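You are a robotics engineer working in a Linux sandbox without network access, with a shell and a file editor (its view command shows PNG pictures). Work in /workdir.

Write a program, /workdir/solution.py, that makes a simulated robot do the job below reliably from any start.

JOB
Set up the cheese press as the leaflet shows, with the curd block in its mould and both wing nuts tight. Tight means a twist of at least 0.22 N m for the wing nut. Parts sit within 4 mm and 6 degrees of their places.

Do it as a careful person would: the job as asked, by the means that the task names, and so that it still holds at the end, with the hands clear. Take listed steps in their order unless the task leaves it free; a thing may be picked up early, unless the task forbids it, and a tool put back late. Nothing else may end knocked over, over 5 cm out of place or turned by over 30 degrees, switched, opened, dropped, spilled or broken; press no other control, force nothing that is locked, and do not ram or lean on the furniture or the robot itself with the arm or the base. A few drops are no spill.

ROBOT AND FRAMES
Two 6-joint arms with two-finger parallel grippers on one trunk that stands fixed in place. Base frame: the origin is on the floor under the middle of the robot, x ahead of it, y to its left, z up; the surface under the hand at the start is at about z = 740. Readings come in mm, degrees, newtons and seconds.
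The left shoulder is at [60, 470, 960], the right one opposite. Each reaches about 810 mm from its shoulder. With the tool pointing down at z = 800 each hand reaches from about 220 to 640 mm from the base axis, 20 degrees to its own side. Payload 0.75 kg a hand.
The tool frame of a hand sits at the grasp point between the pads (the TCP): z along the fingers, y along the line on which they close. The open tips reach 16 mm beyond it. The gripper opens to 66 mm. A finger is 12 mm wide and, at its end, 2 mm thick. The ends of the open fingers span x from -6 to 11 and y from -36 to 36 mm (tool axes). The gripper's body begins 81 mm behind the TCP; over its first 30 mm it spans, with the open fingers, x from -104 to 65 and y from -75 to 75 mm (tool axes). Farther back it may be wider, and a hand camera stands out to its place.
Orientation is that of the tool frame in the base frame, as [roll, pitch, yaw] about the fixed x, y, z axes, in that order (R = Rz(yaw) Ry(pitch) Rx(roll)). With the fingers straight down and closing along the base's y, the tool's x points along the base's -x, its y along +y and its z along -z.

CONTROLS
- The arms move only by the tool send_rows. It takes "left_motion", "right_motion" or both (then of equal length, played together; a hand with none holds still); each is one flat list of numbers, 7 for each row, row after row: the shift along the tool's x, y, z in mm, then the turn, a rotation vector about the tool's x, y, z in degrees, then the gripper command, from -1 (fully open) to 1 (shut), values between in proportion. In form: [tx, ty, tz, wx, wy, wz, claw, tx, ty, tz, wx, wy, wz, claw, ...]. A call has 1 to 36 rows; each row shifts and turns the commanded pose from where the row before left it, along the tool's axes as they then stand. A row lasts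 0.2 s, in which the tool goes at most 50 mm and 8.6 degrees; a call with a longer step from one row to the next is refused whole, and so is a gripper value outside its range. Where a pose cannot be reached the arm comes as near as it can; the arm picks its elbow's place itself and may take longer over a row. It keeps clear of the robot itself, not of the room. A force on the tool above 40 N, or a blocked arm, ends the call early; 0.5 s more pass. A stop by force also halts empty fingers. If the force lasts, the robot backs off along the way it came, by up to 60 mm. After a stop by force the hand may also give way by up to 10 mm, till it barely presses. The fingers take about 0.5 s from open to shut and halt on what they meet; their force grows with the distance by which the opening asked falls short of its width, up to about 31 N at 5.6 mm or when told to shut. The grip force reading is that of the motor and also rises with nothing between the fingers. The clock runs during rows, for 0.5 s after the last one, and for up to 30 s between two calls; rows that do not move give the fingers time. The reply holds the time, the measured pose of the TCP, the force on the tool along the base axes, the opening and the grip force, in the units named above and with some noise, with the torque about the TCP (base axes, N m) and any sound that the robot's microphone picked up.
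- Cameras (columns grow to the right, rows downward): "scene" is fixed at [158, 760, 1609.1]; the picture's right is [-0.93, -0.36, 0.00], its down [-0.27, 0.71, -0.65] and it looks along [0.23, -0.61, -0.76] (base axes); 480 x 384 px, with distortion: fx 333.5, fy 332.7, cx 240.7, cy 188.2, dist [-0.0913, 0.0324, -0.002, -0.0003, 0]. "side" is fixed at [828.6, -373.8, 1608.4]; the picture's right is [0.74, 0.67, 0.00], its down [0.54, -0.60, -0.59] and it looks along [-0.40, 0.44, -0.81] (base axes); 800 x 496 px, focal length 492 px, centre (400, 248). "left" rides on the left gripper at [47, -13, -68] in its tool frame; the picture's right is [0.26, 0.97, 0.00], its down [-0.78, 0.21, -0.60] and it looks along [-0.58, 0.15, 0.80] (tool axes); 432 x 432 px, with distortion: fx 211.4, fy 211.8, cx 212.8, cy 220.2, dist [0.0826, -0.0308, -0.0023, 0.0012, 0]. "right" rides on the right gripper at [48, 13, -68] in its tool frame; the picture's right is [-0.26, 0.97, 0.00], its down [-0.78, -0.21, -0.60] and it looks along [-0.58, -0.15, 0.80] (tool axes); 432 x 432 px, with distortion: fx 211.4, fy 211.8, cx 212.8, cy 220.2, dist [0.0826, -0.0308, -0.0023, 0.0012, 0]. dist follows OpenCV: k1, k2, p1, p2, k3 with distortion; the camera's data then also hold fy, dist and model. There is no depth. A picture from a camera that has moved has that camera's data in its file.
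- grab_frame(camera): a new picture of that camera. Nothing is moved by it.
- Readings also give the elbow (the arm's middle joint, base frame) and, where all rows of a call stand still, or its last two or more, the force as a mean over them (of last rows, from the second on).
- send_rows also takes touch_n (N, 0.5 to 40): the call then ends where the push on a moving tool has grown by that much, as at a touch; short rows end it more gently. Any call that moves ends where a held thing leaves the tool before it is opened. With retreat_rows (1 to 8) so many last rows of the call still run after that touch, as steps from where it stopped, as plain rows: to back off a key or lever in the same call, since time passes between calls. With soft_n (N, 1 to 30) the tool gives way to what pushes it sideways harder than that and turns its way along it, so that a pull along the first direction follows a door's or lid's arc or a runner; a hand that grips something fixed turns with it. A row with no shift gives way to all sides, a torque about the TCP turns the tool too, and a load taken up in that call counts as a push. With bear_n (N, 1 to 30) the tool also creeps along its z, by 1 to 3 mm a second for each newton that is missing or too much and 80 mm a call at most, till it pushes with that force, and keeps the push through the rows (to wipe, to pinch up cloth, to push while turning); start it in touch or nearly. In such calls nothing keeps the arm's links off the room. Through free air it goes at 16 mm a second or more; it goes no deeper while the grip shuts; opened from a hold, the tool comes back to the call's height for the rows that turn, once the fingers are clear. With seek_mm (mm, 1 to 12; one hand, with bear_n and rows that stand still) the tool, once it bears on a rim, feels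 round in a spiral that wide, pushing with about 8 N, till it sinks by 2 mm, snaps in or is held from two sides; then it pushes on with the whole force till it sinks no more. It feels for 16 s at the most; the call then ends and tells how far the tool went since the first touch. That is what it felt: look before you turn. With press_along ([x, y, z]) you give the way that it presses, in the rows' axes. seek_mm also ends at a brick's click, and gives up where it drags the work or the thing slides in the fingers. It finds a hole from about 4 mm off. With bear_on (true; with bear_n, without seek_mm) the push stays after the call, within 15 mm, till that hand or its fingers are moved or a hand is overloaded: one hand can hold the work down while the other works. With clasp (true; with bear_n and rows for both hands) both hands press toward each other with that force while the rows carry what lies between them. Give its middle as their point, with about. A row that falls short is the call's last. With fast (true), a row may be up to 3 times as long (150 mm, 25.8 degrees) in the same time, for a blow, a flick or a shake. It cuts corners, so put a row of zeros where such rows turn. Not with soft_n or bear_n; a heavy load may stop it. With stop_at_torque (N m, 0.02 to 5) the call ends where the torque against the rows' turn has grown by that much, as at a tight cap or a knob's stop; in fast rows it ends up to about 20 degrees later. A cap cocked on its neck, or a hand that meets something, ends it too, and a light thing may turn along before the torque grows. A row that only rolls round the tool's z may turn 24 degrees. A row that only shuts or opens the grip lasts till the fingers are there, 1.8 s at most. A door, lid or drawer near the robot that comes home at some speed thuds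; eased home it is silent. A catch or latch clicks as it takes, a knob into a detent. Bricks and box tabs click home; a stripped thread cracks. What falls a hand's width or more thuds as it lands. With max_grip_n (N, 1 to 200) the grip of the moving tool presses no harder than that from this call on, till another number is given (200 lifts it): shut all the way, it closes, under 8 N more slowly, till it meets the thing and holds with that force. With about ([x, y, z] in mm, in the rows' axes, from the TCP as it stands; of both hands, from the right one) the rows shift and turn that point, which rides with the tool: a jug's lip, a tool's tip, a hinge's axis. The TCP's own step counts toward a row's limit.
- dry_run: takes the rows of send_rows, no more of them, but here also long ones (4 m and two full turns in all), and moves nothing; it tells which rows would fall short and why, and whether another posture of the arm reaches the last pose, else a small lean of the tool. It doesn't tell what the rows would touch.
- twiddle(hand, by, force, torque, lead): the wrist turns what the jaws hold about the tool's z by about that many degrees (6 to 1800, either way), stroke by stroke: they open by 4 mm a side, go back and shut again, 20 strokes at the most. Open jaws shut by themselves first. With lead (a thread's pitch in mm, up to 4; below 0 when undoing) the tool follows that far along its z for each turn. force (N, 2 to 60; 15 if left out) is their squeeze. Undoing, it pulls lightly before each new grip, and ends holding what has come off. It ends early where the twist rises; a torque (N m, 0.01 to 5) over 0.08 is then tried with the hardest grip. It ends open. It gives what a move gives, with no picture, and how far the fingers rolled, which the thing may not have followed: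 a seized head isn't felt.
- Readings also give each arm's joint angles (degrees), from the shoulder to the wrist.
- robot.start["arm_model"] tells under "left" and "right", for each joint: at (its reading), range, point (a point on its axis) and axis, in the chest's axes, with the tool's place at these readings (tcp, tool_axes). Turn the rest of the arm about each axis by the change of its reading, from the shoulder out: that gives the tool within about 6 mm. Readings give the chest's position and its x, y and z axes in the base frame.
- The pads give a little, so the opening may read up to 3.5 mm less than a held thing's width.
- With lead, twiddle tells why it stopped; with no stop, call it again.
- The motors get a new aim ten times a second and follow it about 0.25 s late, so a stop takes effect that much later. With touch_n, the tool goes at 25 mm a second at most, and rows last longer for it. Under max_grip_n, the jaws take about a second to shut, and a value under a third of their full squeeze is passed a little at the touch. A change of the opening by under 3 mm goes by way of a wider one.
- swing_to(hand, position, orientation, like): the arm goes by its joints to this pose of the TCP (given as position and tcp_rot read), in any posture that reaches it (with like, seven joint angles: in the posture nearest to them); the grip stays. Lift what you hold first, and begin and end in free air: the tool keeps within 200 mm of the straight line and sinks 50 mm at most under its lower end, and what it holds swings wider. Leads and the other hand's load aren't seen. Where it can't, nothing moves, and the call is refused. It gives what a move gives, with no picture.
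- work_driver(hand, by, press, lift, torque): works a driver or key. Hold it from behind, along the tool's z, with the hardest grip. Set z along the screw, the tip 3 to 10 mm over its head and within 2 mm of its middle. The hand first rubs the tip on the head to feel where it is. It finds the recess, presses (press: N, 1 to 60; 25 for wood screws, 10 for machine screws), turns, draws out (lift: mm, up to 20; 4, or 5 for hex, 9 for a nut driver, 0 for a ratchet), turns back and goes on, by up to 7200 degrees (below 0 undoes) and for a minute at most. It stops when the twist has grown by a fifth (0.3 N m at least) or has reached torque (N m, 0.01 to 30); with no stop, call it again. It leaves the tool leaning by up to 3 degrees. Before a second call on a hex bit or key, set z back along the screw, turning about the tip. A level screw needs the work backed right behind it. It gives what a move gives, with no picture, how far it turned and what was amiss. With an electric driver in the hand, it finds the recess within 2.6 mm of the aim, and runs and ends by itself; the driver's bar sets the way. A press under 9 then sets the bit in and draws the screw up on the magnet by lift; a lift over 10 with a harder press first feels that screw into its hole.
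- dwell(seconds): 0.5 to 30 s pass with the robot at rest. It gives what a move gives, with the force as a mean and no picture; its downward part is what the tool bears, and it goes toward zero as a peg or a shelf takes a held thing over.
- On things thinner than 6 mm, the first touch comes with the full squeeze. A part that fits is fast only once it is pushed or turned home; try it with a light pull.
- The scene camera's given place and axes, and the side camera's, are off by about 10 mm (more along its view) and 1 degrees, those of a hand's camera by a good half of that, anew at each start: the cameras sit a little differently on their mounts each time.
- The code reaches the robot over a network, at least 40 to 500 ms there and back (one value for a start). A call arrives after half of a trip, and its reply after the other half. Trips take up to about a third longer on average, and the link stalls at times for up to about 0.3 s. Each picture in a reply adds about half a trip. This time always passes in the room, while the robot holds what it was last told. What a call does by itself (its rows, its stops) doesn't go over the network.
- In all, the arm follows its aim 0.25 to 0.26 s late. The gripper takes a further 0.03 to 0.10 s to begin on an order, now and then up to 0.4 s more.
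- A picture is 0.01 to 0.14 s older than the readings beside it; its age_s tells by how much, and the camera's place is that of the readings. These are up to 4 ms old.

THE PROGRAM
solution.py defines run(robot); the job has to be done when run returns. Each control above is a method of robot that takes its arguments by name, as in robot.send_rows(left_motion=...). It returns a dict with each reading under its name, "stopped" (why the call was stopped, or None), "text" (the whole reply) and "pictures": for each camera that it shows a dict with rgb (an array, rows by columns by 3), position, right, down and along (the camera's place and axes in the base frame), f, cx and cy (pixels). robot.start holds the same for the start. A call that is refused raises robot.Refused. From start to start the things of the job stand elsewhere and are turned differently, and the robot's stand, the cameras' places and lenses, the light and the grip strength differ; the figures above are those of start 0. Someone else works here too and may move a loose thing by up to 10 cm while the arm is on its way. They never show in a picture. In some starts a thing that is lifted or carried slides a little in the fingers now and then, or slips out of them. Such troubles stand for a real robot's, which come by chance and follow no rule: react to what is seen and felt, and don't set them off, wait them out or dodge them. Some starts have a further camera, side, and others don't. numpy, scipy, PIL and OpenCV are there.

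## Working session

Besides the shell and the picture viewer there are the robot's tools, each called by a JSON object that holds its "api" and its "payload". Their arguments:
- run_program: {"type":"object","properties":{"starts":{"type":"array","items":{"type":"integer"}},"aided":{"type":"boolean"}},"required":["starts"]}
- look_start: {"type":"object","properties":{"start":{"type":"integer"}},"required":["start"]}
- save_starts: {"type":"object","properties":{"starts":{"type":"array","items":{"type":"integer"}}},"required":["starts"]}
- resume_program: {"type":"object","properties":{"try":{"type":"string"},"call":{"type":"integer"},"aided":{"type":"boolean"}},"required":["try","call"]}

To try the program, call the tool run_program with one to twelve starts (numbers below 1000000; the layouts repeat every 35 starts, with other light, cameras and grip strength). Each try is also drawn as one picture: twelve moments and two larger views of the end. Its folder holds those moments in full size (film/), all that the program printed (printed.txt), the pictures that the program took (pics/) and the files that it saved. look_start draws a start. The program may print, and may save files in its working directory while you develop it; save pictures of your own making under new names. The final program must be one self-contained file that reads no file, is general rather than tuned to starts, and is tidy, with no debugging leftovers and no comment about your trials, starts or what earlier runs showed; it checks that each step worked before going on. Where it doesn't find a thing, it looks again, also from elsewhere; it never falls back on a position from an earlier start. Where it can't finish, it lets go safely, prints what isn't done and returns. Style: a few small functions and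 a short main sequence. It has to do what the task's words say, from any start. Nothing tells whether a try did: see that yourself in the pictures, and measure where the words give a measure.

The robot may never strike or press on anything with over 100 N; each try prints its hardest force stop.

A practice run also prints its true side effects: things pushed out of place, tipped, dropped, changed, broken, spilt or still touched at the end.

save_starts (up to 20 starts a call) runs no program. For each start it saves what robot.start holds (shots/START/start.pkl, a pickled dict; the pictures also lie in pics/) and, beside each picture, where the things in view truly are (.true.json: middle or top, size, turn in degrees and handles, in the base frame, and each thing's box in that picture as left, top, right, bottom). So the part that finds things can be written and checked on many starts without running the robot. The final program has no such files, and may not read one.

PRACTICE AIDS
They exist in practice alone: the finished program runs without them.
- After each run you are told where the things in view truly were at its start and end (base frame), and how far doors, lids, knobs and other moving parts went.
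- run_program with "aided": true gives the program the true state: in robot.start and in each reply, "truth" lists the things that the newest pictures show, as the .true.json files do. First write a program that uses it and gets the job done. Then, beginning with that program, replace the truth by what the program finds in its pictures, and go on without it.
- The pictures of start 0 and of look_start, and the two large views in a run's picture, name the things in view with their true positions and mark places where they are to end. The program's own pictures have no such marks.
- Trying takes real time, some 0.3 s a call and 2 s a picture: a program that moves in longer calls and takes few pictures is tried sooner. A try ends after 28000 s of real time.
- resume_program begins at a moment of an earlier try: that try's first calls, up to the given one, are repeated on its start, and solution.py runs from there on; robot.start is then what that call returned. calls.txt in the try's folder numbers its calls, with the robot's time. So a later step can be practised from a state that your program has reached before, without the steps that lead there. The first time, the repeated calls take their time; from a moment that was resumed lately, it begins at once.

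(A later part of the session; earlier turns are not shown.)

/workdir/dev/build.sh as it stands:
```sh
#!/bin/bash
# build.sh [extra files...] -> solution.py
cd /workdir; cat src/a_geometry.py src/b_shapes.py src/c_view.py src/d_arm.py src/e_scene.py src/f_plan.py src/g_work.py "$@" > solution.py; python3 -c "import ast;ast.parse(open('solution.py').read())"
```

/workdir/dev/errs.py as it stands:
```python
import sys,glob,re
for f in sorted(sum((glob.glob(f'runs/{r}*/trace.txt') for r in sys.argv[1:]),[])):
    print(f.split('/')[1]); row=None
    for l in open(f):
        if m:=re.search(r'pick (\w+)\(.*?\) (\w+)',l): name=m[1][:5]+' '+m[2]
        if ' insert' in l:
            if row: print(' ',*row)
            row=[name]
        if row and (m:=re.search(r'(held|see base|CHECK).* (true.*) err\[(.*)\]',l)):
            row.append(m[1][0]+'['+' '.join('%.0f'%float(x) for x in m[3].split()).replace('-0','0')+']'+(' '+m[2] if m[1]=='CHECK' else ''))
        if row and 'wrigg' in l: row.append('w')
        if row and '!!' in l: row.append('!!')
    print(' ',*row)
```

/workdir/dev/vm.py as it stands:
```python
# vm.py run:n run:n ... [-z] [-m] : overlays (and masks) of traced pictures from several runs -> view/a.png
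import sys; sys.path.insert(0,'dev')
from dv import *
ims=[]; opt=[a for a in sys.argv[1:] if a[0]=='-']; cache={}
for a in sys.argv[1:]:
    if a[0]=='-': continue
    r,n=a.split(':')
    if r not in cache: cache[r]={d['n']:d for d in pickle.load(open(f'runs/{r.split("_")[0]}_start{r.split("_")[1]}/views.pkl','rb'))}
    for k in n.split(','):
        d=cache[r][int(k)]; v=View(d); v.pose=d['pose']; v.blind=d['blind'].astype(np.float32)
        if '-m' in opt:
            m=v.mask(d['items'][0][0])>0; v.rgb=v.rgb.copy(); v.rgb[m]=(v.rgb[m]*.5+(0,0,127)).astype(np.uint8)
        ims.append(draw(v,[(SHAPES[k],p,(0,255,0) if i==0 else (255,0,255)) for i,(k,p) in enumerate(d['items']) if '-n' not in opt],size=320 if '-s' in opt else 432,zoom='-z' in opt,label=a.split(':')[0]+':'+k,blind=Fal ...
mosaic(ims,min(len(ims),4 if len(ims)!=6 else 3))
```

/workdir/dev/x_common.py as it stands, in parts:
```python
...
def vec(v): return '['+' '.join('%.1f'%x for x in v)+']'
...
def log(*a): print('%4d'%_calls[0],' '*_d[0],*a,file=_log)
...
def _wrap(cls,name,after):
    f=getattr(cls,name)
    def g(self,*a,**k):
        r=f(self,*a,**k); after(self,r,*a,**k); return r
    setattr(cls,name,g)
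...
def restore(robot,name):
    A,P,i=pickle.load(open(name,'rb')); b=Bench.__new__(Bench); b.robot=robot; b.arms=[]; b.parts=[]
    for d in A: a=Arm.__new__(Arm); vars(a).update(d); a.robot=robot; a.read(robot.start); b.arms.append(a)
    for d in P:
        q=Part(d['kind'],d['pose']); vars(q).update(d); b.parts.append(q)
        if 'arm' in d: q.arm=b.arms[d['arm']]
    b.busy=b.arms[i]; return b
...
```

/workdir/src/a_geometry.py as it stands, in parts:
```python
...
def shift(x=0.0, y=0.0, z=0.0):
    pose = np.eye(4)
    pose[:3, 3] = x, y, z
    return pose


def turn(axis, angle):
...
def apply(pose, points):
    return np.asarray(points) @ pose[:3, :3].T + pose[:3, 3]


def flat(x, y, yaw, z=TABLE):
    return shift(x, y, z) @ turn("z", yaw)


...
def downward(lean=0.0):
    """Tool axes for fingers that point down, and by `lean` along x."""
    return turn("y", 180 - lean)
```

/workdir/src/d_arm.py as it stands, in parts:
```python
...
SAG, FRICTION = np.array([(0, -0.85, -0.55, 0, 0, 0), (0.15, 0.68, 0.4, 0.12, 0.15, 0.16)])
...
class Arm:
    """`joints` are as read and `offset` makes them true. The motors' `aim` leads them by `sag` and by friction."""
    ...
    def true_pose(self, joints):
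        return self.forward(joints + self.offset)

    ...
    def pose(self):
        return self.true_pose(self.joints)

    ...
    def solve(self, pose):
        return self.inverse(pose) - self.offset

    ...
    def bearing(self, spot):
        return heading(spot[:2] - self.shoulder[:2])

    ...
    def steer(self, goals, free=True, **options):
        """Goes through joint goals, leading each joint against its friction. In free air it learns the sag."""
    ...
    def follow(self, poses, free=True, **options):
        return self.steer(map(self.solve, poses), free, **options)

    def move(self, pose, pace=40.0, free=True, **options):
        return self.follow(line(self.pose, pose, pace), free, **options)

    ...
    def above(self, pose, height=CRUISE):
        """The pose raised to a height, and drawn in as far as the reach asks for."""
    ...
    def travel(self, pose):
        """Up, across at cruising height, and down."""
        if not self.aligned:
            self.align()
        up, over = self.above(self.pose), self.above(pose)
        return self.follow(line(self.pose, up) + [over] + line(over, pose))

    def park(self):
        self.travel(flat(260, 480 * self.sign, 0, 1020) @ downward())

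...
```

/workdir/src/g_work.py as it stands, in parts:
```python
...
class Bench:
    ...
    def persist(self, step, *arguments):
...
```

View /workdir/runs/029_start42/film.png

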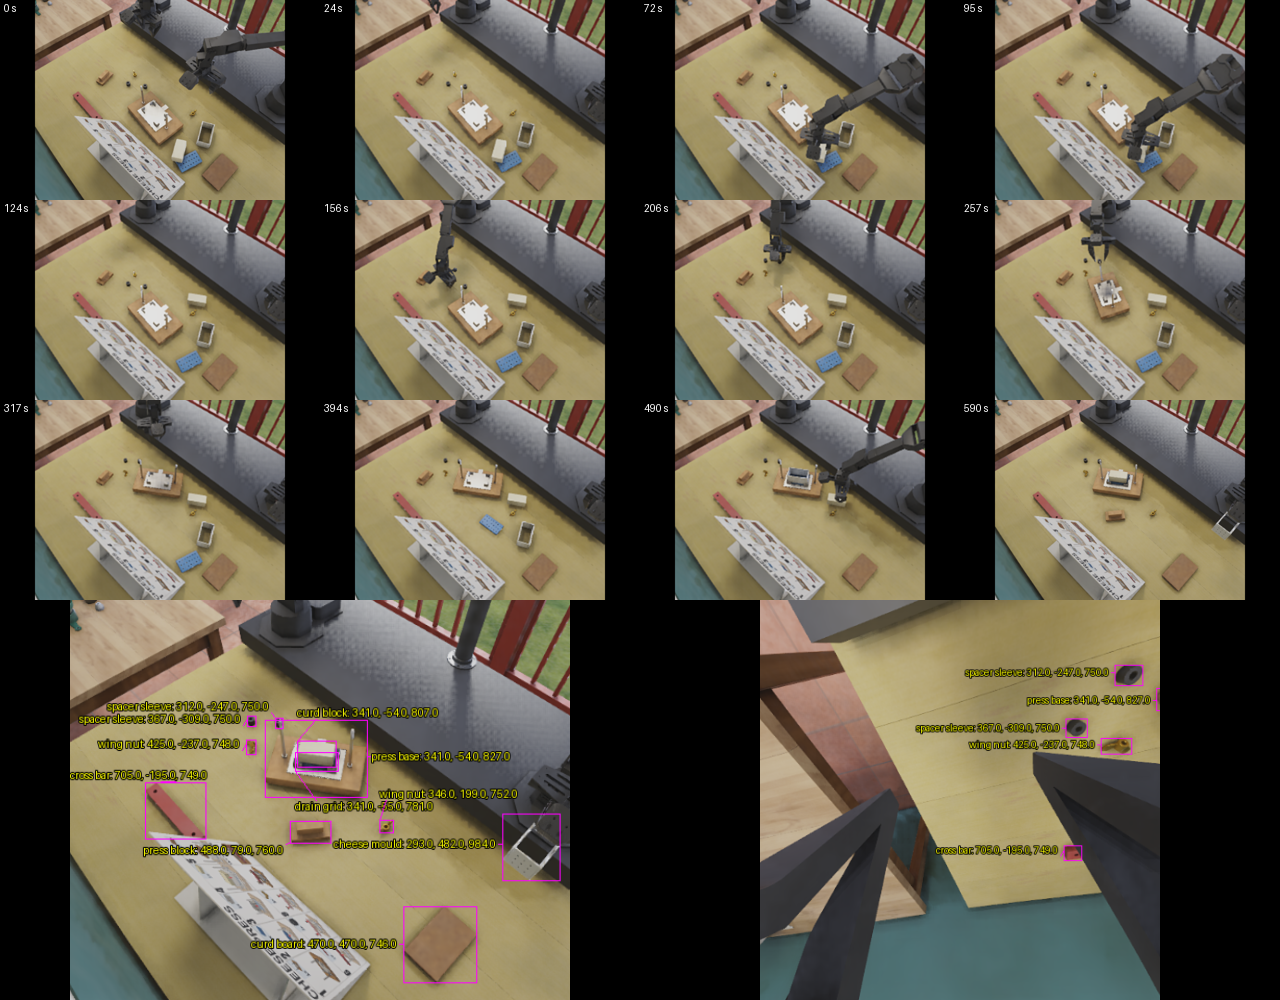

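```bash
cd /workdir; cut -c1-150 runs/029_start42/trace.txt | awk '$1>=250 && $1<=399'; 
```

```text
 252    sunk [0.8 -0.8 0.2] F [-4.1 1.3 1.1]
 254   insert
 256    held [0.5 0.3 -2.1 -0.1 -3.1 -0.1] w 56.8 q0.77 true[1.2 1.6 97.0] y0 t3 err[-0.6 0.5 -1.5]
 256    see base [-0.0 0.2 -0.0 0.0 0.0 0.1] q0.35 sh0.15 true[1.2 1.6 97.0] y0 t3 err[-0.6 0.4 -1.4]
 258    held [-0.6 -0.3 0.8 -0.7 0.2 0.2] w 56.8 q0.75 true[-0.4 -2.2 76.0] y0 t1 err[-0.2 0.5 -1.2]
 258    see base [-0.1 0.1 0.0 -0.0 0.0 0.0] q0.36 sh0.17 true[-0.4 -2.2 76.0] y0 t1 err[-0.1 0.4 -1.3]
 261    sunk [-1.4 1.0 -0.0] F [0.8 -0.5 0.6]
 265    trimmed [-0.0 0.1 -3.0]
 269    sunk [1.4 -1.8 1.8] F [-5.0 8.2 12.6]
 270    held [1.2 0.3 -3.0 0.3 -10.3 -0.6] w 57.3 q0.78 true[-2.2 0.4 45.0] y-1 t11 err[-0.9 0.0 -2.1]
 273    held [0.1 0.0 -0.0 0.1 -0.1 -0.0] w 57.3 q0.82 true[-4.0 -2.1 76.0] y1 t1 err[-0.6 0.0 -2.3]
 273    see base [-0.0 0.2 -0.2 -0.0 -0.0 -0.1] q0.45 sh0.17 true[-4.0 -2.1 76.0] y1 t1 err[-0.5 -0.2 -2.0]
 275    sunk [3.1 -0.1 1.0] F [-0.9 1.0 0.6]
 282    trimmed [-0.2 0.4 -7.9]
 284    sunk [0.2 -0.4 0.3] F [-1.9 3.5 -0.2]
 285    held [0.6 -0.1 -2.1 -0.2 -4.9 0.1] w 57.0 q0.85 true[0.6 0.8 44.0] y0 t5 err[-1.0 0.1 -1.6]
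 285    !! Mishap the grid cannot reach its seat in this grip 
 286   put_down
 296    sunk [2.2 -0.9 1.4] F [-4.2 2.8 8.1]
 300    see grid [1.8 0.4 -1.0 -0.4 0.1 0.2] q0.95 sh0.82 
 300   relocate base(331,-54,741|126 t0)
 303    see base [0.4 -2.4 -1.1 -0.6 0.1 0.2] q0.52 sh0.67 
 303    at base(333,-52,740|127 t1) [([341.0, -54.0, 827.0], -54.0, 0)]
 306   see base [-0.1 1.9 1.6 0.6 -0.2 -0.3] q0.54 sh0.51 
 306   pick grid(453,167,739|-83 t0) L20 c1.8 ->(333,-52,775|-53 t1)
 308    see grid [1.4 -0.7 -0.8 0.3 -0.3 -0.1] q0.89 sh0.85 
 313    sunk [1.9 1.0 0.8] F [-4.0 2.4 1.9]
 318   insert
 320    held [0.2 0.2 -1.4 -0.0 -2.7 0.2] w 57.0 q0.74 true[5.7 4.5 97.0] y0 t2 err[-1.0 0.1 -1.5]
 320    see base [-0.0 0.2 -0.1 -0.0 0.0 0.1] q0.44 sh0.15 true[5.7 4.5 97.0] y0 t2 err[-1.0 -0.1 -1.4]
 322    held [-0.1 -0.0 0.2 -0.4 -0.1 -0.0] w 57.0 q0.81 true[3.6 -0.1 74.0] y0 t1 err[-1.4 -0.1 -1.9]
 322    see base [-0.1 -0.3 -0.3 -0.0 0.0 0.0] q0.38 sh0.17 true[3.6 -0.1 74.0] y0 t1 err[-1.3 0.2 -1.6]
 325    sunk [-0.2 0.5 -0.1] F [0.8 -0.9 1.1]
 330    trimmed [-0.0 -0.4 -4.9]
 333    sunk [0.4 -1.8 0.6] F [-0.3 0.3 0.8]
 334    held [0.1 0.0 0.0 0.2 -0.3 -0.1] w 57.0 q0.83 true[-0.8 0.6 46.0] y0 t0 err[-1.3 0.8 -1.1]
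 338   see base [0.0 -0.3 0.5 -0.0 -0.0 -0.1] q0.55 sh0.44 
 338   CHECK grid [1.3 -1.3 -2.2 -0.6 -0.3 0.1] q0.93 sh0.67 true[-0.8 0.6 35.0] y0 t0 err[-0.5 0.6 -2.2]
 338  persist install mould
 340   see base [-0.7 0.1 -0.4 -0.1 0.2 -0.0] q0.49 sh0.70 
 340   pick mould(385,321,740|29 t0) L0 c0.3 ->(332,-53,789|-54 t0)
 342    see mould [-0.1 -0.5 -0.6 0.0 0.1 -0.1] q0.56 sh1.00 
 348    sunk [1.5 -0.1 -0.3] F [0.8 0.0 1.9]
 350   insert
 352    held [-0.1 -0.0 -0.2 -0.2 -0.2 -0.1] w 57.0 q0.62 true[3.2 2.6 107.0] y0 t0 err[-0.4 0.8 -0.5]
 352    see base [-0.3 0.0 0.3 -0.1 0.0 0.0] q0.60 sh0.33 true[3.2 2.6 107.0] y0 t0 err[-0.2 0.6 -0.8]
 354    held [-0.0 0.0 -0.0 0.0 0.0 -0.0] w 57.0 q0.65 true[1.4 0.2 72.0] y0 t1 err[0.3 0.8 -0.7]
 354    see base [0.5 -0.0 -0.5 -0.0 0.1 0.1] q0.40 sh0.18 true[1.4 0.2 72.0] y0 t1 err[-0.3 0.8 -0.2]
 355    sunk [-2.0 3.4 -5.8] F [1.5 -3.0 1.9]
 362    trimmed [0.0 -1.2 -9.2]
 363    sunk [-0.1 -1.5 0.3] F [-0.5 1.0 13.1]
 364    held [-0.0 0.1 0.1 0.1 -0.1 0.0] w 57.0 q0.53 true[-1.6 1.2 47.0] y0 t0 err[0.3 0.3 -0.5]
 367   see base [-0.0 0.4 0.2 0.1 -0.0 -0.1] q0.42 sh0.42 
 367   CHECK mould [1.4 -1.1 -0.3 0.0 -0.0 -0.0] q0.51 sh0.74 true[-0.8 0.6 47.0] y0 t0 err[-0.6 0.5 -0.3]
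 367  persist install curd
 369   see base [0.6 -0.1 -0.4 0.1 0.0 -0.0] q0.48 sh0.59 
 369   pick curd(268,163,740|-55 t1) L0 c2.4 ->(332,-54,788|-54 t0)
 371    see curd [0.7 -0.2 -1.5 -0.3 3.0 -0.1] q0.55 sh1.00 
 379    sunk [0.8 0.6 0.2] F [-0.5 -0.7 1.4]
 381   insert
 383    held [1.7 -0.1 2.1 -0.1 -1.7 -0.2] w 45.9 q0.51 true[2.6 1.8 141.0] y0 t2 err[-0.7 0.5 -0.5]
 383    see base [0.1 -0.1 0.2 0.0 -0.0 -0.1] q0.46 sh0.38 true[2.6 1.8 141.0] y0 t2 err[-0.7 0.7 -0.8]
 385    held [0.2 -0.0 -0.4 0.1 -0.6 -0.0] w 45.9 q0.51 true[4.2 0.7 106.0] y0 t0 err[-0.3 0.7 -1.4]
 385    see base [0.2 0.0 -0.2 -0.0 -0.0 0.0] q0.45 sh0.43 true[4.2 0.7 106.0] y0 t0 err[-0.4 0.6 -1.2]
 386    sunk [-1.7 0.8 -3.6] F [0.2 -1.4 -0.2]
 393    trimmed [-0.1 0.1 -10.8]
 394    sunk [-0.6 0.5 -5.2] F [0.4 0.3 -1.3]
 395    held [0.1 0.1 2.1 -0.3 0.7 -0.1] w 45.9 q0.42 true[1.4 0.2 73.0] y0 t1 err[-1.2 0.1 1.3]
 399   see base [-1.1 0.3 0.1 0.1 -0.2 -0.1] q0.23 sh0.53 
 399   CHECK curd [-0.6 0.1 0.6 0.2 0.1 0.6] q0.52 sh0.84 true[0.0 0.0 47.0] y0 t0 err[0.6 0.0 0.6]
 399  persist install block
```

```bash
cd /workdir; for s in 41 43 44; do echo == $s; grep -B16 -A1 '!!' runs/029_start$s/trace.txt | cut -c1-140; done; python3 dev/errs.py 029
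```

```text
== 41
 128    see base [4.6 -4.9 0.9 0.2 -0.4 3.8] q0.55 sh0.73 
 128    at base(336,-54,741|-48 t0) [([335.0, -55.0, 827.0], -48.0, 0)]
 128  persist install grid
 131   see base [1.0 0.6 -3.1 -0.1 0.4 0.1] q0.69 sh0.51 
 131   pick grid(271,255,739|-90 t1) L20 c1.8 ->(336,-53,776|-48 t0)
 133    see grid [3.9 1.1 -0.3 -1.3 -1.1 0.1] q0.84 sh0.95 
 137    sunk [0.3 0.5 0.3] F [0.4 -0.5 1.6]
 139   insert
 142    held [0.5 0.5 -4.3 -0.2 -8.7 -0.2] w 57.1 q0.78 true[-2.9 1.3 89.0] y0 t7 err[1.0 -0.0 -1.7]
 142    see base [0.0 -0.2 -0.3 -0.0 -0.1 -0.0] q0.63 sh0.16 true[-2.9 1.3 89.0] y0 t7 err[1.1 0.2 -1.4]
 144    held [-0.0 0.0 0.1 -0.3 -0.1 0.0] w 57.1 q0.81 true[0.0 -0.0 71.0] y-1 t1 err[0.4 -0.2 -1.6]
 144    see base [-0.0 -0.1 -0.0 -0.1 -0.0 0.0] q0.69 sh0.18 true[0.0 -0.0 71.0] y-1 t1 err[0.5 -0.2 -1.5]
 145    sunk [-1.0 2.1 -2.9] F [0.0 1.1 1.0]
 152    trimmed [-0.6 -0.4 -3.4]
 156    sunk [1.2 -1.4 1.9] F [-5.7 11.3 16.5]
 157    held [1.3 -0.1 -2.6 -0.1 -10.4 -0.2] w 57.1 q0.77 true[1.5 -1.3 45.0] y-1 t11 err[1.4 0.6 -1.9]
 157    !! Mishap the grid cannot reach its seat in this grip 
 158   put_down
== 43
  33    see base [-0.8 0.5 0.6 0.9 -0.0 -0.4] q0.68 sh0.84 
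  36    sunk [1.9 2.2 -0.2] F [1.3 0.2 1.3]
  55   relocate base(362,-21,740|148 t0)
  58    see base [-1.5 4.9 0.4 -0.3 0.3 -0.6] q0.43 sh0.85 
  58    at base(361,-26,740|148 t0) [([364.0, -27.0, 827.0], -33.0, 0)]
  58   tow R c3.1 ->(338,-47,740|-53 t0)
  60    see base [0.4 -0.8 -1.2 -0.2 -0.2 -0.2] q0.55 sh0.36 
  63    sunk [-0.2 1.4 -0.5] F [1.1 0.3 2.0]
  81   relocate base(338,-47,740|127 t0)
  83    see base [-2.3 4.7 0.7 -0.5 0.4 2.1] q0.42 sh0.71 
  83    at base(335,-51,741|130 t1) [([338.0, -51.0, 827.0], -51.0, 0)]
  83  persist install grid
  86   see base [1.9 -0.8 1.0 1.4 -0.3 -0.5] q0.66 sh0.52 
  86   pick grid(633,210,740|10 t0) L20 c2.3 ->(335,-51,776|-50 t1)
  88    see grid [-1.7 -0.2 -4.2 -0.5 0.2 -0.1] q0.91 sh0.84 
  93    sunk [2.2 0.7 0.9] F [-5.6 2.5 1.9]
  97    !! Mishap the grid was not caught 
  97   relocate grid(631,210,736|10 t1)
--
 129    sunk [-0.7 -2.6 1.9] F [-3.2 7.5 15.1]
 130    held [1.1 0.1 -2.8 -0.1 -9.8 -0.1] w 56.9 q0.74 true[-1.6 1.3 44.0] y0 t10 err[-1.1 0.0 -1.1]
 133    held [-0.1 0.0 0.1 -0.1 -0.0 0.0] w 56.9 q0.76 true[-2.8 -0.3 74.0] y0 t1 err[0.5 -0.6 -0.8]
 133    see base [0.2 -0.1 0.5 0.0 0.0 -0.0] q0.58 sh0.17 true[-2.8 -0.3 74.0] y0 t1 err[0.3 -0.5 -1.3]
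 136    sunk [-0.4 -2.1 -0.1] F [-0.3 -0.4 1.3]
 143    trimmed [-0.5 -0.7 -4.2]
 145    sunk [-0.3 -2.9 8.1] F [-4.8 7.8 11.3]
 146      wrigg j6 -4.7 [345.5 -64.7 812.1] F[-4.6 8.7 4.4] M-0.07 lag -0.0 w56.9
 148    sunk [-0.3 -2.6 4.8] F [-4.0 8.0 9.8]
 149    held [0.3 -0.1 -1.3 -0.0 -4.8 0.1] w 57.0 q0.75 true[-1.6 1.3 49.0] y0 t5 err[-0.1 0.0 -2.3]
 152    held [-0.4 -0.4 0.8 -0.2 0.5 0.4] w 57.1 q0.76 true[-4.5 2.4 75.0] y0 t1 err[1.4 -0.2 -1.1]
 152    see base [0.2 -0.5 0.0 -0.0 -0.0 -0.1] q0.59 sh0.16 true[-4.5 2.4 75.0] y0 t1 err[1.2 0.3 -1.1]
 157    sunk [0.4 -1.6 0.3] F [-0.8 1.9 1.2]
 159    trimmed [-0.0 0.3 -2.7]
 163    sunk [-0.5 -1.0 1.8] F [-7.5 14.1 12.1]
 164    held [1.1 0.3 -3.2 -0.3 -10.7 -0.4] w 56.7 q0.75 true[-2.2 0.5 44.0] y0 t10 err[0.2 -0.0 -1.2]
 164    !! Mishap the grid cannot reach its seat in this grip 
 165   put_down
== 44
029_start39
  grid L20 h[-1 -1 -1] s[-1 -1 -1] h[-1 0 -2] s[-1 0 -1] h[-2 -1 -1] C[-1 0 -2] true[-0.1 1.4 35.0] y0 t0
  mould L10 !! !!
029_start41
  grid L20 h[1 0 -2] s[1 0 -1] h[0 0 -2] s[0 0 -2] h[1 1 -2] !!
  grid L20 h[1 0 -1] s[1 0 -1] h[1 0 -1] s[1 0 -1] h[1 1 -2] C[1 0 -2] true[0.0 -0.0 35.0] y0 t0
  mould L10 h[1 0 0] s[1 0 0] h[0 0 -1] s[0 0 -1] h[0 0 -1] C[0 0 0] true[-0.7 -0.7 47.0] y0 t0
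  curd L0 h[1 0 0] s[1 0 0] h[1 1 -2] s[1 0 -1] h[1 0 -1] C[-1 -2 0] true[0.0 -0.0 47.0] y0 t0
  block L10 h[1 0 0] s[1 0 0] h[1 0 0] s[1 0 0] h[1 0 1] C[1 0 1] true[0.0 -0.0 87.0] y0 t0
  bar R30 h[2 0 -1] s[2 0 -1] h[1 0 -1] s[1 0 -1] w h[0 0 0] C[2 0 -1] true[0.7 0.7 127.0] y0 t0
  sleev R0 h[1 0 -3] s[1 0 -3] h[0 0 -2] s[0 0 -2] h[1 1 -3] h[0 1 -3] s[0 1 -3] h[0 1 -3] C[0 0 -1] true[87.1 -0.4 145.0] y14 t0
  sleev R0 h[0 -2 -2] s[0 -2 -2] h[0 -1 -1] s[0 -1 -1] h[0 0 -2] C[1 -3 0] true[-88.5 0.3 145.0] y54 t0
  nut R0 h[0 0 1] s[0 0 1] h[0 0 0] s[-1 0 0]
  nut R0 h[1 2 0] s[1 2 0] h[2 2 0] s[1 2 0]
029_start42
  grid L20 h[-1 0 -2] s[-1 0 -1] h[0 0 -1] s[0 0 -1] h[-1 0 -2] h[-1 0 -2] s[0 0 -2] h[-1 0 -2] !!
  grid L20 h[-1 0 -2] s[-1 0 -1] h[-1 0 -2] s[-1 0 -2] h[-1 1 -1] C[0 1 -2] true[-0.8 0.6 35.0] y0 t0
  mould L0 h[0 1 0] s[0 1 -1] h[0 1 -1] s[0 1 0] h[0 0 0] C[-1 0 0] true[-0.8 0.6 47.0] y0 t0
  curd L0 h[-1 0 0] s[-1 1 -1] h[0 1 -1] s[0 1 -1] h[-1 0 1] C[1 0 1] true[0.0 0.0 47.0] y0 t0
  block R0 !! !!
029_start43
  grid L20 h[0 0 -2] s[0 0 -2] h[0 0 -1] s[0 0 -1] h[-1 0 -1] h[0 -1 -1] s[0 0 -1] w h[0 0 -2] h[1 0 -1] s[1 0 -1] h[0 0 -1] !!
  grid L15 h[0 0 0] s[0 0 -1] h[0 0 -1] s[0 0 -1] h[0 0 -2] C[0 0 -2] true[-0.8 0.6 35.0] y0 t0
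  mould L0 h[1 0 -1] s[1 0 -1] h[1 0 -1] s[1 0 -1] h[0 -1 0] C[0 0 0] true[0.1 -1.4 47.0] y0 t0
  curd L0 h[-1 0 0] s[0 0 0] h[0 0 -1] s[0 0 0] h[0 0 -1] C[4 2 1] true[-2.0 -0.9 47.0] y0 t0
  block R0 h[-1 1 1] s[-1 1 1] h[0 0 1] s[0 0 1] h[0 0 1] C[0 0 1] true[0.9 -2.0 87.0] y0 t0
  bar R10 h[0 0 -1] s[0 0 -1] h[0 0 -1] s[0 0 -1] h[1 1 -2] C[1 0 -1] true[0.0 0.0 127.0] y0 t0
  sleev R0 h[0 -2 -2] s[-1 -2 -2] h[0 -1 -2] s[0 -1 -2] h[0 -2 -3] h[0 -2 -3] s[0 -2 -3] h[-1 -1 -4] C[0 0 -1] true[-87.5 0.1 145.0] y23 t0
  sleev R10 h[0 -4 -3] s[0 -4 -3] h[-1 -4 -3] s[-1 -4 -3] w h[-1 -4 -3] h[-1 -5 -3] s[-1 -4 -3] w w w w w h[-1 -4 -3] s[-1 -4 -3] h[0 -3 -3] h[0 -5 -3] s[0 -4 -3] w w h[0 -2 -2] C[1 0 -1] true[86.7 0.6 145.0] y22 t0
  nut R0 h[0 0 2] s[1 0 2] h[1 0 2] s[1 0 2]
  nut R0 h[3 4 -1] s[3 4 -1] h[1 1 0] s[1 1 0]
029_start44
  grid L20 h[-1 1 -1] s[-1 1 -1] h[-1 0 -1] s[-1 0 -1] h[-1 0 -1] C[0 0 -2] true[-0.8 0.6 35.0] y0 t0
  mould L0 h[0 0 0] s[0 0 0] h[0 0 -1] s[0 0 -1] h[0 0 0] C[0 0 0] true[-1.4 -0.1 47.0] y0 t0
  curd L0 h[-1 0 -1] s[-1 0 -1] h[-1 0 -1] s[-1 0 -1] h[-1 0 -2] C[2 2 0] true[1.4 0.1 47.0] y1 t0
  block R0 h[-1 1 0] s[-1 1 0] h[-1 0 0] s[0 0 1] h[0 0 1] C[-1 0 1] true[1.7 -2.7 87.0] y0 t0
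  bar R0 h[0 0 0] s[-1 0 0] h[-1 1 0] s[-1 1 0] h[-1 0 0] C[0 0 0] true[0.8 -0.6 127.0] y1 t0
  sleev R0 h[-1 2 -1] s[-1 2 -1] h[-1 1 -1] s[-1 2 -1] w h[0 1 -3] C[0 2 -1] true[-87.8 -2.0 145.0] y23 t0
  sleev R30 h[-1 -3 -1] s[-1 -3 -1] h[0 -3 -1] s[0 -2 -2] h[0 -2 -1] C[0 0 -1] true[88.7 -0.0 145.0] y31 t0
  nut R0 h[1 1 1] s[1 1 1] h[0 1 1] s[0 1 1]
  nut R0 h[1 0 1] s[1 0 1] h[0 -1 1] s[0 -1 1]
```

```bash
cd /workdir; cat > dev/x_servo.py <<'EOF'
def _run(robot):
    arms=[Arm(robot,s) for s in ('left','right')]; arms[1].park(); rng=np.random.default_rng(1); R={}
    def trim(self,pose,tolerance,V):
        if V>=1: self.way[1:3]=0
        for i in range(7):
            error=(pose-self.pose)[:2,3]
            if norm(error)<tolerance: return i
            slopes=[(self.true_pose(self.joints+step)-self.pose)[:2,3] for step in np.eye(6)[[0,4]]]
            before=self.joints
            self.sag[[0,4]]+=np.clip(np.linalg.solve(np.transpose(slopes),error),-0.3,0.3)
            self.steer([self.goal],free=False)
            if V>=2:
                way=np.where((abs(self.joints-before)>.04)&np.isin(range(6),(0,4)),np.sign(self.joints-before),self.way)
                self.sag-=FRICTION*(way-self.way); self.way=way
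        return 7
    def sink(self,pose,V):
        height=(self.true_pose(self.goal) if V>=3 else self.pose)[2,3]-pose[2,3]; bias=self.pose[2,3]-pose[2,3]-height; E=[]
        while 1<(left:=self.pose[2,3]-pose[2,3])<height+bias+7:
            steps=height-np.linspace(0,min(0.7*left+0.3,6),4)[1:]; height=steps[-1]
            self.follow([shift(z=z)@pose for z in steps],free=False); E.append((self.pose-pose)[:3,3])
        return E or [(self.pose-pose)[:3,3]]
    for a in arms:
        for k in range(4):
            lean=(20,0,10,0)[k]
            for V in range(4):
                T=flat(300,250*a.sign-30,-50 if a.sign>0 else 128-180*(k%2),985 if k else 975)
                T=a.above(flat(310,a.sign*(20,60,40,80)[k],-50*a.sign,950)@downward(lean),0)
                a.travel(a.above(flat(300+60*rng.random(),a.sign*(200+100*rng.random()),-20*a.sign,1000)@downward()))
                a.travel(shift(z=36)@T); a.follow([shift(z=12)@T])
                if a.pose[2,3]>T[2,3]+14: a.move(shift(z=10)@T,10)
                e1=sink(a,T,V)[-1]; n=trim(a,T,.5,V); e2=(a.pose-T)[:3,3]; E=sink(a,shift(z=-18)@T,V)
                b=turn('z',-a.bearing(T[:2,3]))
                log(a.side[0],k,'V',V,vec(apply(b,e1)),n,vec(apply(b,e2)),*[vec(apply(b,e)) for e in E],vec(a.sag))
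                R.setdefault(V,[]).append((e1[2],n,norm(e2[:2]),e2[2]-e1[2],max(norm(e[:2]) for e in E),norm(E[-1][:2]),E[-1][2]))
        a.park()
    np.set_printoptions(precision=2)
    for V,r in R.items(): print(V,'z1,n,lat,creep,maxlat,endlat,zend mean',np.mean(r,0),'sd',np.std(r,0))
EOF
dev/build.sh dev/x_common.py dev/x_servo.py; python3 dev/vm.py 029_43:$(grep -A12 'pick sleeve' runs/029_start43/trace.txt | grep held | awk '{print $1}' | paste -sd,) 029_44:$(grep -A12 'pick sleeve' runs/029_start44/trace.txt | grep held | awk '{print $1}' | paste -sd,) -z -s; grep -A14 'pick sleeve' runs/029_start43/trace.txt | cut -c1-140
```

```text
 366   pick sleeve(416,-259,740|-2 t0) R0 c0.1 ->(391,-119,885|40 t0)
 368    see sleeve [-0.5 -0.2 -0.4 -0.0 -0.5 1.3] q0.62 sh1.00 
 374    sunk [1.6 -2.9 0.5] F [-0.8 -0.1 1.1]
 380   insert
 382    held [1.0 -0.7 -3.0 0.1 -1.7 -0.0] w 19.7 q0.61 true[-85.6 2.4 215.0] y23 t0 err[-0.5 -1.6 -1.6]
 382    see base [0.1 0.1 0.1 0.0 0.1 0.1] q0.41 sh0.42 true[-85.6 2.4 215.0] y23 t0 err[-0.9 -1.5 -1.8]
 384    held [-0.0 -0.1 0.1 -0.1 -0.5 0.0] w 19.7 q0.62 true[-86.2 1.6 194.0] y23 t2 err[-0.2 -1.2 -1.9]
 384    see base [-0.2 -0.0 0.0 0.1 -0.0 0.0] q0.39 sh0.38 true[-86.2 1.6 194.0] y23 t2 err[0.1 -0.8 -2.0]
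 387    sunk [-0.2 -0.4 -0.3] F [1.4 0.4 1.7]
 387    trimmed [-0.2 -0.4 -0.3]
 393    sunk [0.3 0.2 0.9] F [1.4 1.1 1.7]
 394    held [-0.4 -0.2 -0.7 0.1 4.7 -0.0] w 19.7 q0.68 true[-88.2 0.7 147.0] y23 t2 err[-0.4 -1.6 -2.9]
 397    held [0.7 0.0 -0.1 -0.1 -3.6 0.0] w 19.7 q0.63 true[-87.6 1.5 192.0] y23 t2 err[0.0 -1.5 -2.9]
 397    see base [0.1 -0.2 0.1 0.0 0.0 -0.2] q0.40 sh0.31 true[-87.6 1.5 192.0] y23 t2 err[-0.2 -1.5 -3.1]
 400    sunk [-1.2 -0.4 -0.2] F [-0.3 0.0 2.3]
--
 414   pick sleeve(629,-279,740|-2 t0) R10 c0.6 ->(279,16,885|39 t0)
 416    see sleeve [-0.4 0.7 -1.1 0.2 -0.6 1.0] q0.67 sh1.00 
 422    sunk [1.5 2.9 -1.3] F [-3.5 -0.5 1.0]
 430   insert
 432    held [2.4 -0.7 -0.8 0.2 -0.9 -0.0] w 19.5 q0.57 true[84.2 3.9 213.0] y20 t1 err[-0.3 -3.5 -2.9]
 432    see base [-0.0 -0.0 0.0 -0.1 -0.1 -0.1] q0.37 sh0.45 true[84.2 3.9 213.0] y20 t1 err[-0.1 -3.6 -3.0]
 434    held [0.2 -0.3 -0.3 0.0 0.1 0.0] w 19.5 q0.52 true[85.6 4.0 200.0] y20 t1 err[-0.7 -3.5 -2.9]
 434    see base [0.4 0.1 -0.0 -0.1 -0.0 -0.0] q0.41 sh0.45 true[85.6 4.0 200.0] y20 t1 err[-1.0 -3.8 -2.9]
 438    sunk [0.1 -1.2 0.4] F [-0.2 0.1 1.0]
 443    trimmed [-0.2 0.4 -2.3]
 446    sunk [0.6 2.0 27.5] F [-2.0 -3.7 15.2]
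 447      wrigg j6 28.1 [278.6 18.1 930.7] F[3.6 7.0 2.2] M0.02 lag 0.5 w19.5
 453    sunk [3.0 0.3 0.6] F [2.2 2.4 2.4]
 454    held [-1.2 0.1 0.3 0.1 7.1 -0.0] w 19.5 q0.57 true[87.3 1.4 148.0] y20 t1 err[-0.8 -4.1 -3.1]
 457    held [1.1 -0.2 -0.4 0.1 -4.1 0.0] w 19.5 q0.54 true[90.0 3.1 192.0] y21 t7 err[-0.7 -4.6 -2.8]
```

{"api": "run_program", "payload": {"starts": [42,43,44], "aided": true}}

```text
start 42: the program ran to its end; ended at 511 s after 417 calls; force stops 0; side effects: none; picture: runs/030_start42/film.png
truly, at the start (base frame, mm): press base middle [496.0, 85.0, 827.0], turned -94.0 degrees; drain grid middle [534.0, 346.0, 746.0], turned 164.0 degrees; cheese mould middle [395.0, 318.0, 765.0], turned 28.0 degrees; curd block middle [536.0, 288.0, 768.0], turned 30.0 degrees; press block middle [530.0, -289.0, 760.0], turned 14.0 degrees; cross bar middle [705.0, -195.0, 749.0], turned 91.0 degrees; spacer sleeve middle [408.0, -87.0, 750.0], turned 23.0 degrees; spacer sleeve middle [462.0, -164.0, 750.0], turned 89.0 degrees; wing nut middle [346.0, 199.0, 752.0], turned -3.0 degrees; wing nut middle [395.0, -190.0, 752.0], turned 66.0 degrees; curd board middle [470.0, 470.0, 746.0], turned -90.0 degrees; leaflet middle [720.0, 193.0, 873.0], turned -86.0 degrees
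truly, at the end (base frame, mm): press base middle [496.0, 85.0, 827.0], turned -94.0 degrees; drain grid middle [534.0, 346.0, 746.0], turned 164.0 degrees; cheese mould middle [395.0, 318.0, 765.0], turned 28.0 degrees; curd block middle [536.0, 288.0, 768.0], turned 30.0 degrees; press block middle [530.0, -289.0, 760.0], turned 14.0 degrees; cross bar middle [705.0, -195.0, 749.0], turned 91.0 degrees; spacer sleeve middle [408.0, -87.0, 750.0], turned 23.0 degrees; spacer sleeve middle [462.0, -164.0, 750.0], turned 89.0 degrees; wing nut middle [346.0, 199.0, 752.0], turned -3.0 degrees; wing nut middle [395.0, -190.0, 752.0], turned 66.0 degrees; curd board middle [470.0, 470.0, 746.0], turned -90.0 degrees
0 z1,n,lat,creep,maxlat,endlat,zend mean [-0.51  2.    0.38 -0.77  0.85  0.6   0.51] sd [0.49 2.12 0.2  0.7  0.27 0.36 0.4 ]
1 z1,n,lat,creep,maxlat,endlat,zend mean [ 0.17  4.    0.4  -0.16  1.52  1.35  0.24] sd [0.56 2.6  0.29 0.45 0.71 0.75 0.71]
2 z1,n,lat,creep,maxlat,endlat,zend mean [ 0.29  3.75  0.48 -0.22  1.54  1.11  0.19] sd [0.46 2.68 0.31 0.37 0.53 0.63 0.5 ]
3 z1,n,lat,creep,maxlat,endlat,zend mean [ 0.01  3.38  0.44 -0.45  1.33  1.09  0.03] sd [0.59 2.6  0.28 0.51 0.56 0.53 0.62]

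start 43: the program ran to its end; ended at 533 s after 431 calls; force stops 0; side effects: none; picture: runs/030_start43/film.png
truly, at the start (base frame, mm): press base middle [401.0, -17.0, 827.0], turned -50.0 degrees; drain grid middle [636.0, 206.0, 746.0], turned 10.0 degrees; cheese mould middle [389.0, 223.0, 765.0], turned -177.0 degrees; curd block middle [434.0, 375.0, 772.0], turned -174.0 degrees; press block middle [526.0, -240.0, 760.0], turned -12.0 degrees; cross bar middle [653.0, -451.0, 749.0], turned 74.0 degrees; spacer sleeve middle [630.0, -281.0, 750.0], turned 105.0 degrees; spacer sleeve middle [416.0, -260.0, 750.0], turned 116.0 degrees; wing nut middle [597.0, -20.0, 752.0], turned 59.0 degrees; wing nut middle [267.0, -309.0, 752.0], turned 76.0 degrees; curd board middle [457.0, 338.0, 746.0], turned -73.0 degrees
truly, at the end (base frame, mm): press base middle [401.0, -17.0, 827.0], turned -50.0 degrees; drain grid middle [636.0, 206.0, 746.0], turned 10.0 degrees; cheese mould middle [389.0, 223.0, 765.0], turned -177.0 degrees; curd block middle [434.0, 375.0, 772.0], turned -174.0 degrees; press block middle [526.0, -240.0, 760.0], turned -12.0 degrees; cross bar middle [653.0, -451.0, 749.0], turned 74.0 degrees; spacer sleeve middle [630.0, -281.0, 750.0], turned 105.0 degrees; spacer sleeve middle [416.0, -260.0, 750.0], turned 116.0 degrees; wing nut middle [597.0, -20.0, 752.0], turned 59.0 degrees; wing nut middle [267.0, -309.0, 752.0], turned 76.0 degrees; curd board middle [457.0, 338.0, 746.0], turned -73.0 degrees
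0 z1,n,lat,creep,maxlat,endlat,zend mean [-0.33  4.25  0.69 -1.69  1.63  1.46  0.21] sd [0.61 2.82 0.36 1.39 0.52 0.63 0.43]
1 z1,n,lat,creep,maxlat,endlat,zend mean [-0.15  3.75  0.47 -0.06  1.29  1.02  0.15] sd [0.85 2.86 0.25 0.58 0.46 0.5  0.62]
2 z1,n,lat,creep,maxlat,endlat,zend mean [ 0.15  4.38  0.73 -0.37  1.34  0.97  0.03] sd [0.41 3.16 0.38 0.52 0.27 0.25 0.51]
3 z1,n,lat,creep,maxlat,endlat,zend mean [ 0.51  3.12  0.42 -0.86  1.09  0.85 -0.12] sd [0.37 2.47 0.17 0.84 0.26 0.34 0.69]

start 44: the program ran to its end; ended at 635 s after 408 calls; force stops 0; side effects: none; picture: runs/030_start44/film.png
truly, at the start (base frame, mm): press base middle [428.0, -19.0, 827.0], turned -44.0 degrees; drain grid middle [546.0, 216.0, 746.0], turned -112.0 degrees; cheese mould middle [417.0, 257.0, 765.0], turned 10.0 degrees; curd block middle [545.0, 205.0, 772.0], turned -139.0 degrees; press block middle [449.0, -232.0, 760.0], turned -87.0 degrees; cross bar middle [414.0, -475.0, 749.0], turned 131.0 degrees; spacer sleeve middle [607.0, -57.0, 750.0], turned 118.0 degrees; spacer sleeve middle [388.0, -206.0, 750.0], turned -129.0 degrees; wing nut middle [561.0, -252.0, 752.0], turned 10.0 degrees; wing nut middle [316.0, -233.0, 752.0], turned 12.0 degrees
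truly, at the end (base frame, mm): press base middle [428.0, -19.0, 827.0], turned -44.0 degrees; drain grid middle [546.0, 216.0, 746.0], turned -112.0 degrees; cheese mould middle [417.0, 257.0, 765.0], turned 10.0 degrees; curd block middle [545.0, 205.0, 772.0], turned -139.0 degrees; press block middle [449.0, -232.0, 760.0], turned -87.0 degrees; cross bar middle [414.0, -475.0, 749.0], turned 131.0 degrees; spacer sleeve middle [607.0, -57.0, 750.0], turned 118.0 degrees; spacer sleeve middle [388.0, -206.0, 750.0], turned -129.0 degrees; wing nut middle [561.0, -252.0, 752.0], turned 10.0 degrees; wing nut middle [316.0, -233.0, 752.0], turned 12.0 degrees; curd board middle [470.0, 370.0, 746.0], turned -90.0 degrees
0 z1,n,lat,creep,maxlat,endlat,zend mean [ 0.16  1.12  0.31 -0.86  0.98  0.82 -0.04] sd [0.54 1.36 0.15 0.94 0.43 0.46 0.82]
1 z1,n,lat,creep,maxlat,endlat,zend mean [-0.    3.12  0.35  0.01  1.27  1.1   0.  ] sd [0.46 3.02 0.23 0.53 0.35 0.41 0.76]
2 z1,n,lat,creep,maxlat,endlat,zend mean [ 0.2   3.12  0.59 -0.44  1.5   1.2   0.04] sd [0.6  1.83 0.58 1.42 0.56 0.78 0.43]
3 z1,n,lat,creep,maxlat,endlat,zend mean [ 0.39  5.38  0.55 -0.05  1.86  1.41 -0.25] sd [0.5  1.93 0.15 0.58 0.62 0.49 0.76]
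```

View /workdir/view/a.png

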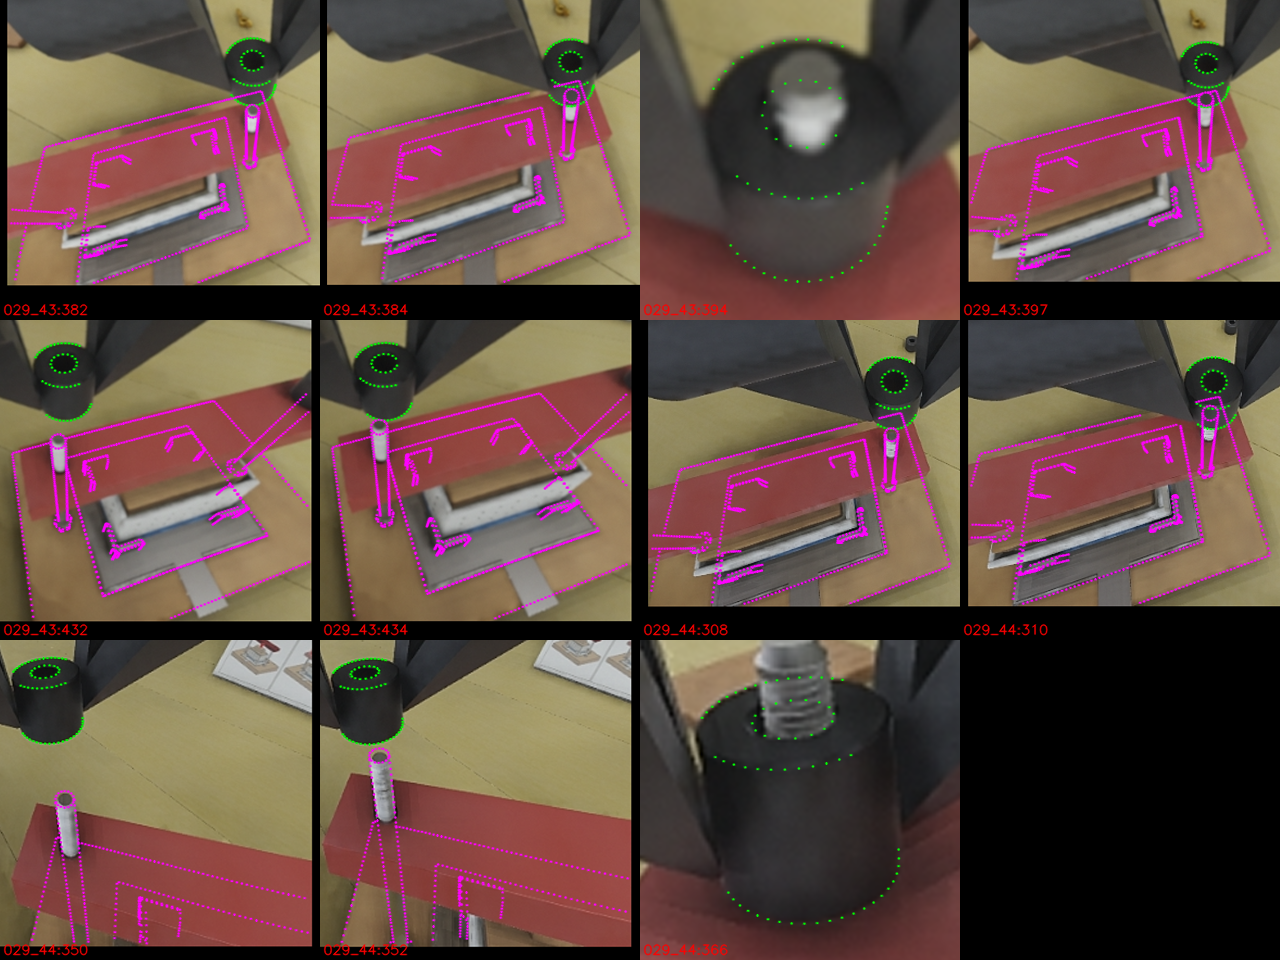

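```bash
cd /workdir; cat > dev/x_t.py <<'EOF'
np.set_printoptions(precision=2)
def v2(v): return '['+' '.join('%.2f'%x for x in v)+']'
_wrap(Arm,'steer',lambda s,r,g,free=True,**k: log('   st',int(free),sys._getframe(3).f_code.co_name[:6],'way',*s.way[[1,2,4]].astype(int),'err',v2((s.joints-s.goal)[[1,2,4]]),'aim-j',v2((s.aim-s.joints)[[1,2,4]]),'sag',v2(s.sag[[1,2,4]]),'z %.1f %.1f'%(s.true_pose(s.goal)[2,3],s.pose[2,3])))
def _run(robot):
    b=restore(robot,'/workdir/runs/029_start42/state_338.pkl')
    b.persist(b.install,'mould'); b.persist(b.install,'curd')
EOF
dev/build.sh dev/x_common.py dev/x_t.py; sed -n '336,341p' runs/029_start42/calls.txt | cut -c1-150; head -12 runs/030_start43/trace.txt | cut -c1-200
```

```text
336 439.6 s send_rows
337 440.7 s send_rows
338 440.8 s grab_frame
339 444.2 s send_rows
340 444.3 s grab_frame
341 449.8 s send_rows
   2  aligned True [-0.0 0.0 0.2 0.2 0.1 0.0] [0.0 -0.8 -0.6 0.0 0.0 0.0]
   5  aligned True [-0.0 0.1 0.2 0.0 0.1 -0.0] [0.0 -0.8 -0.6 0.0 0.0 0.0]
  21  l 0 V 0 [1.3 -0.5 -0.9] 7 [-0.5 -0.7 -3.8] [0.5 -1.0 7.7] [1.4 -1.1 1.9] [1.5 -1.0 0.5] [0.2 -0.6 -1.0 -0.1 0.4 0.3]
  30  l 0 V 1 [-0.1 0.0 -1.9] 0 [-0.1 0.0 -1.9] [0.2 -0.0 9.3] [0.9 0.2 2.7] [-0.0 0.4 0.4] [0.3 -0.8 -0.5 -0.0 -0.1 0.2]
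  40  l 0 V 2 [0.5 -0.1 -0.1] 1 [0.4 -0.1 -1.0] [-0.7 0.0 9.9] [-0.7 0.0 4.4] [-1.3 0.1 -0.7] [0.3 -1.0 -0.4 -0.1 0.1 0.3]
  53  l 0 V 3 [0.7 0.5 -0.2] 3 [-0.2 0.3 -0.9] [-0.9 -0.0 10.8] [-0.8 -0.2 6.3] [-1.1 -0.6 1.8] [-1.2 -0.8 -1.7] [-0.1 -0.9 -0.5 0.2 0.4 -0.0]
  64  l 1 V 0 [0.0 -1.1 0.1] 2 [-0.4 0.3 -0.6] [0.1 0.8 10.0] [-0.2 0.6 3.9] [0.2 0.8 1.1] [0.4 0.8 0.1] [0.3 -1.1 -0.3 0.1 -0.1 -0.1]
  75  l 1 V 1 [0.3 -0.4 0.1] 1 [0.3 0.3 -0.1] [0.3 0.4 12.6] [-0.4 0.5 6.1] [-0.2 0.3 1.2] [-0.3 0.4 0.9] [0.4 -1.1 -0.7 0.1 0.4 0.2]
  91  l 1 V 2 [0.2 1.5 0.9] 7 [-0.3 -0.9 -0.2] [-0.9 -0.6 11.6] [-1.7 -1.0 6.9] [-1.0 -0.9 1.2] [-0.8 -0.7 -0.1] [-0.0 -1.1 -0.7 -0.0 0.7 0.2]
 100  l 1 V 3 [0.2 0.1 1.0] 0 [0.2 0.1 1.0] [0.7 -0.1 14.8] [0.7 0.2 9.5] [0.4 -0.0 3.9] [0.5 0.2 0.7] [0.3 -1.1 -0.5 -0.1 0.1 0.1]
 110  l 2 V 0 [0.4 0.1 -1.1] 0 [0.4 0.1 -1.1] [-0.2 0.1 10.6] [1.3 -0.0 4.7] [1.0 0.3 1.6] [0.6 0.2 -0.3] [0.2 -1.1 -0.4 0.1 -0.1 0.2]
 121  l 2 V 1 [1.7 -0.1 0.6] 1 [0.4 0.2 0.4] [-0.2 -0.1 12.9] [0.4 0.0 6.2] [0.7 -0.0 2.1] [0.9 0.2 -0.4] [0.2 -1.1 -0.7 0.1 0.4 0.2]
```

{"api": "resume_program", "payload": {"try": "029_start42", "call": 338, "aided": true}}

```text
start 42: the program ran to its end; ended at 663 s after 157 calls; force stops 0; side effects: none; picture: runs/031_start42/film.png
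truly, at the start (base frame, mm): press base middle [496.0, 85.0, 827.0], turned -94.0 degrees; drain grid middle [534.0, 346.0, 746.0], turned 164.0 degrees; cheese mould middle [395.0, 318.0, 765.0], turned 28.0 degrees; curd block middle [536.0, 288.0, 768.0], turned 30.0 degrees; press block middle [530.0, -289.0, 760.0], turned 14.0 degrees; cross bar middle [705.0, -195.0, 749.0], turned 91.0 degrees; spacer sleeve middle [408.0, -87.0, 750.0], turned 23.0 degrees; spacer sleeve middle [462.0, -164.0, 750.0], turned 89.0 degrees; wing nut middle [346.0, 199.0, 752.0], turned -3.0 degrees; wing nut middle [395.0, -190.0, 752.0], turned 66.0 degrees; curd board middle [470.0, 470.0, 746.0], turned -90.0 degrees; leaflet middle [720.0, 193.0, 873.0], turned -86.0 degrees
truly, at the end (base frame, mm): press base middle [341.0, -54.0, 827.0], turned -54.0 degrees; drain grid middle [341.0, -55.0, 781.0], turned 126.0 degrees; cheese mould middle [341.0, -56.0, 812.0], turned -54.0 degrees; curd block middle [340.0, -58.0, 807.0], turned -54.0 degrees; press block middle [530.0, -289.0, 760.0], turned 14.0 degrees; cross bar middle [705.0, -195.0, 749.0], turned 91.0 degrees; spacer sleeve middle [312.0, -247.0, 750.0], turned 64.0 degrees; spacer sleeve middle [367.0, -309.0, 750.0], turned 120.0 degrees; wing nut middle [346.0, 199.0, 752.0], turned -3.0 degrees; wing nut middle [425.0, -237.0, 748.0], turned 66.0 degrees
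Trying again: the curd cannot reach its seat in this grip.
```

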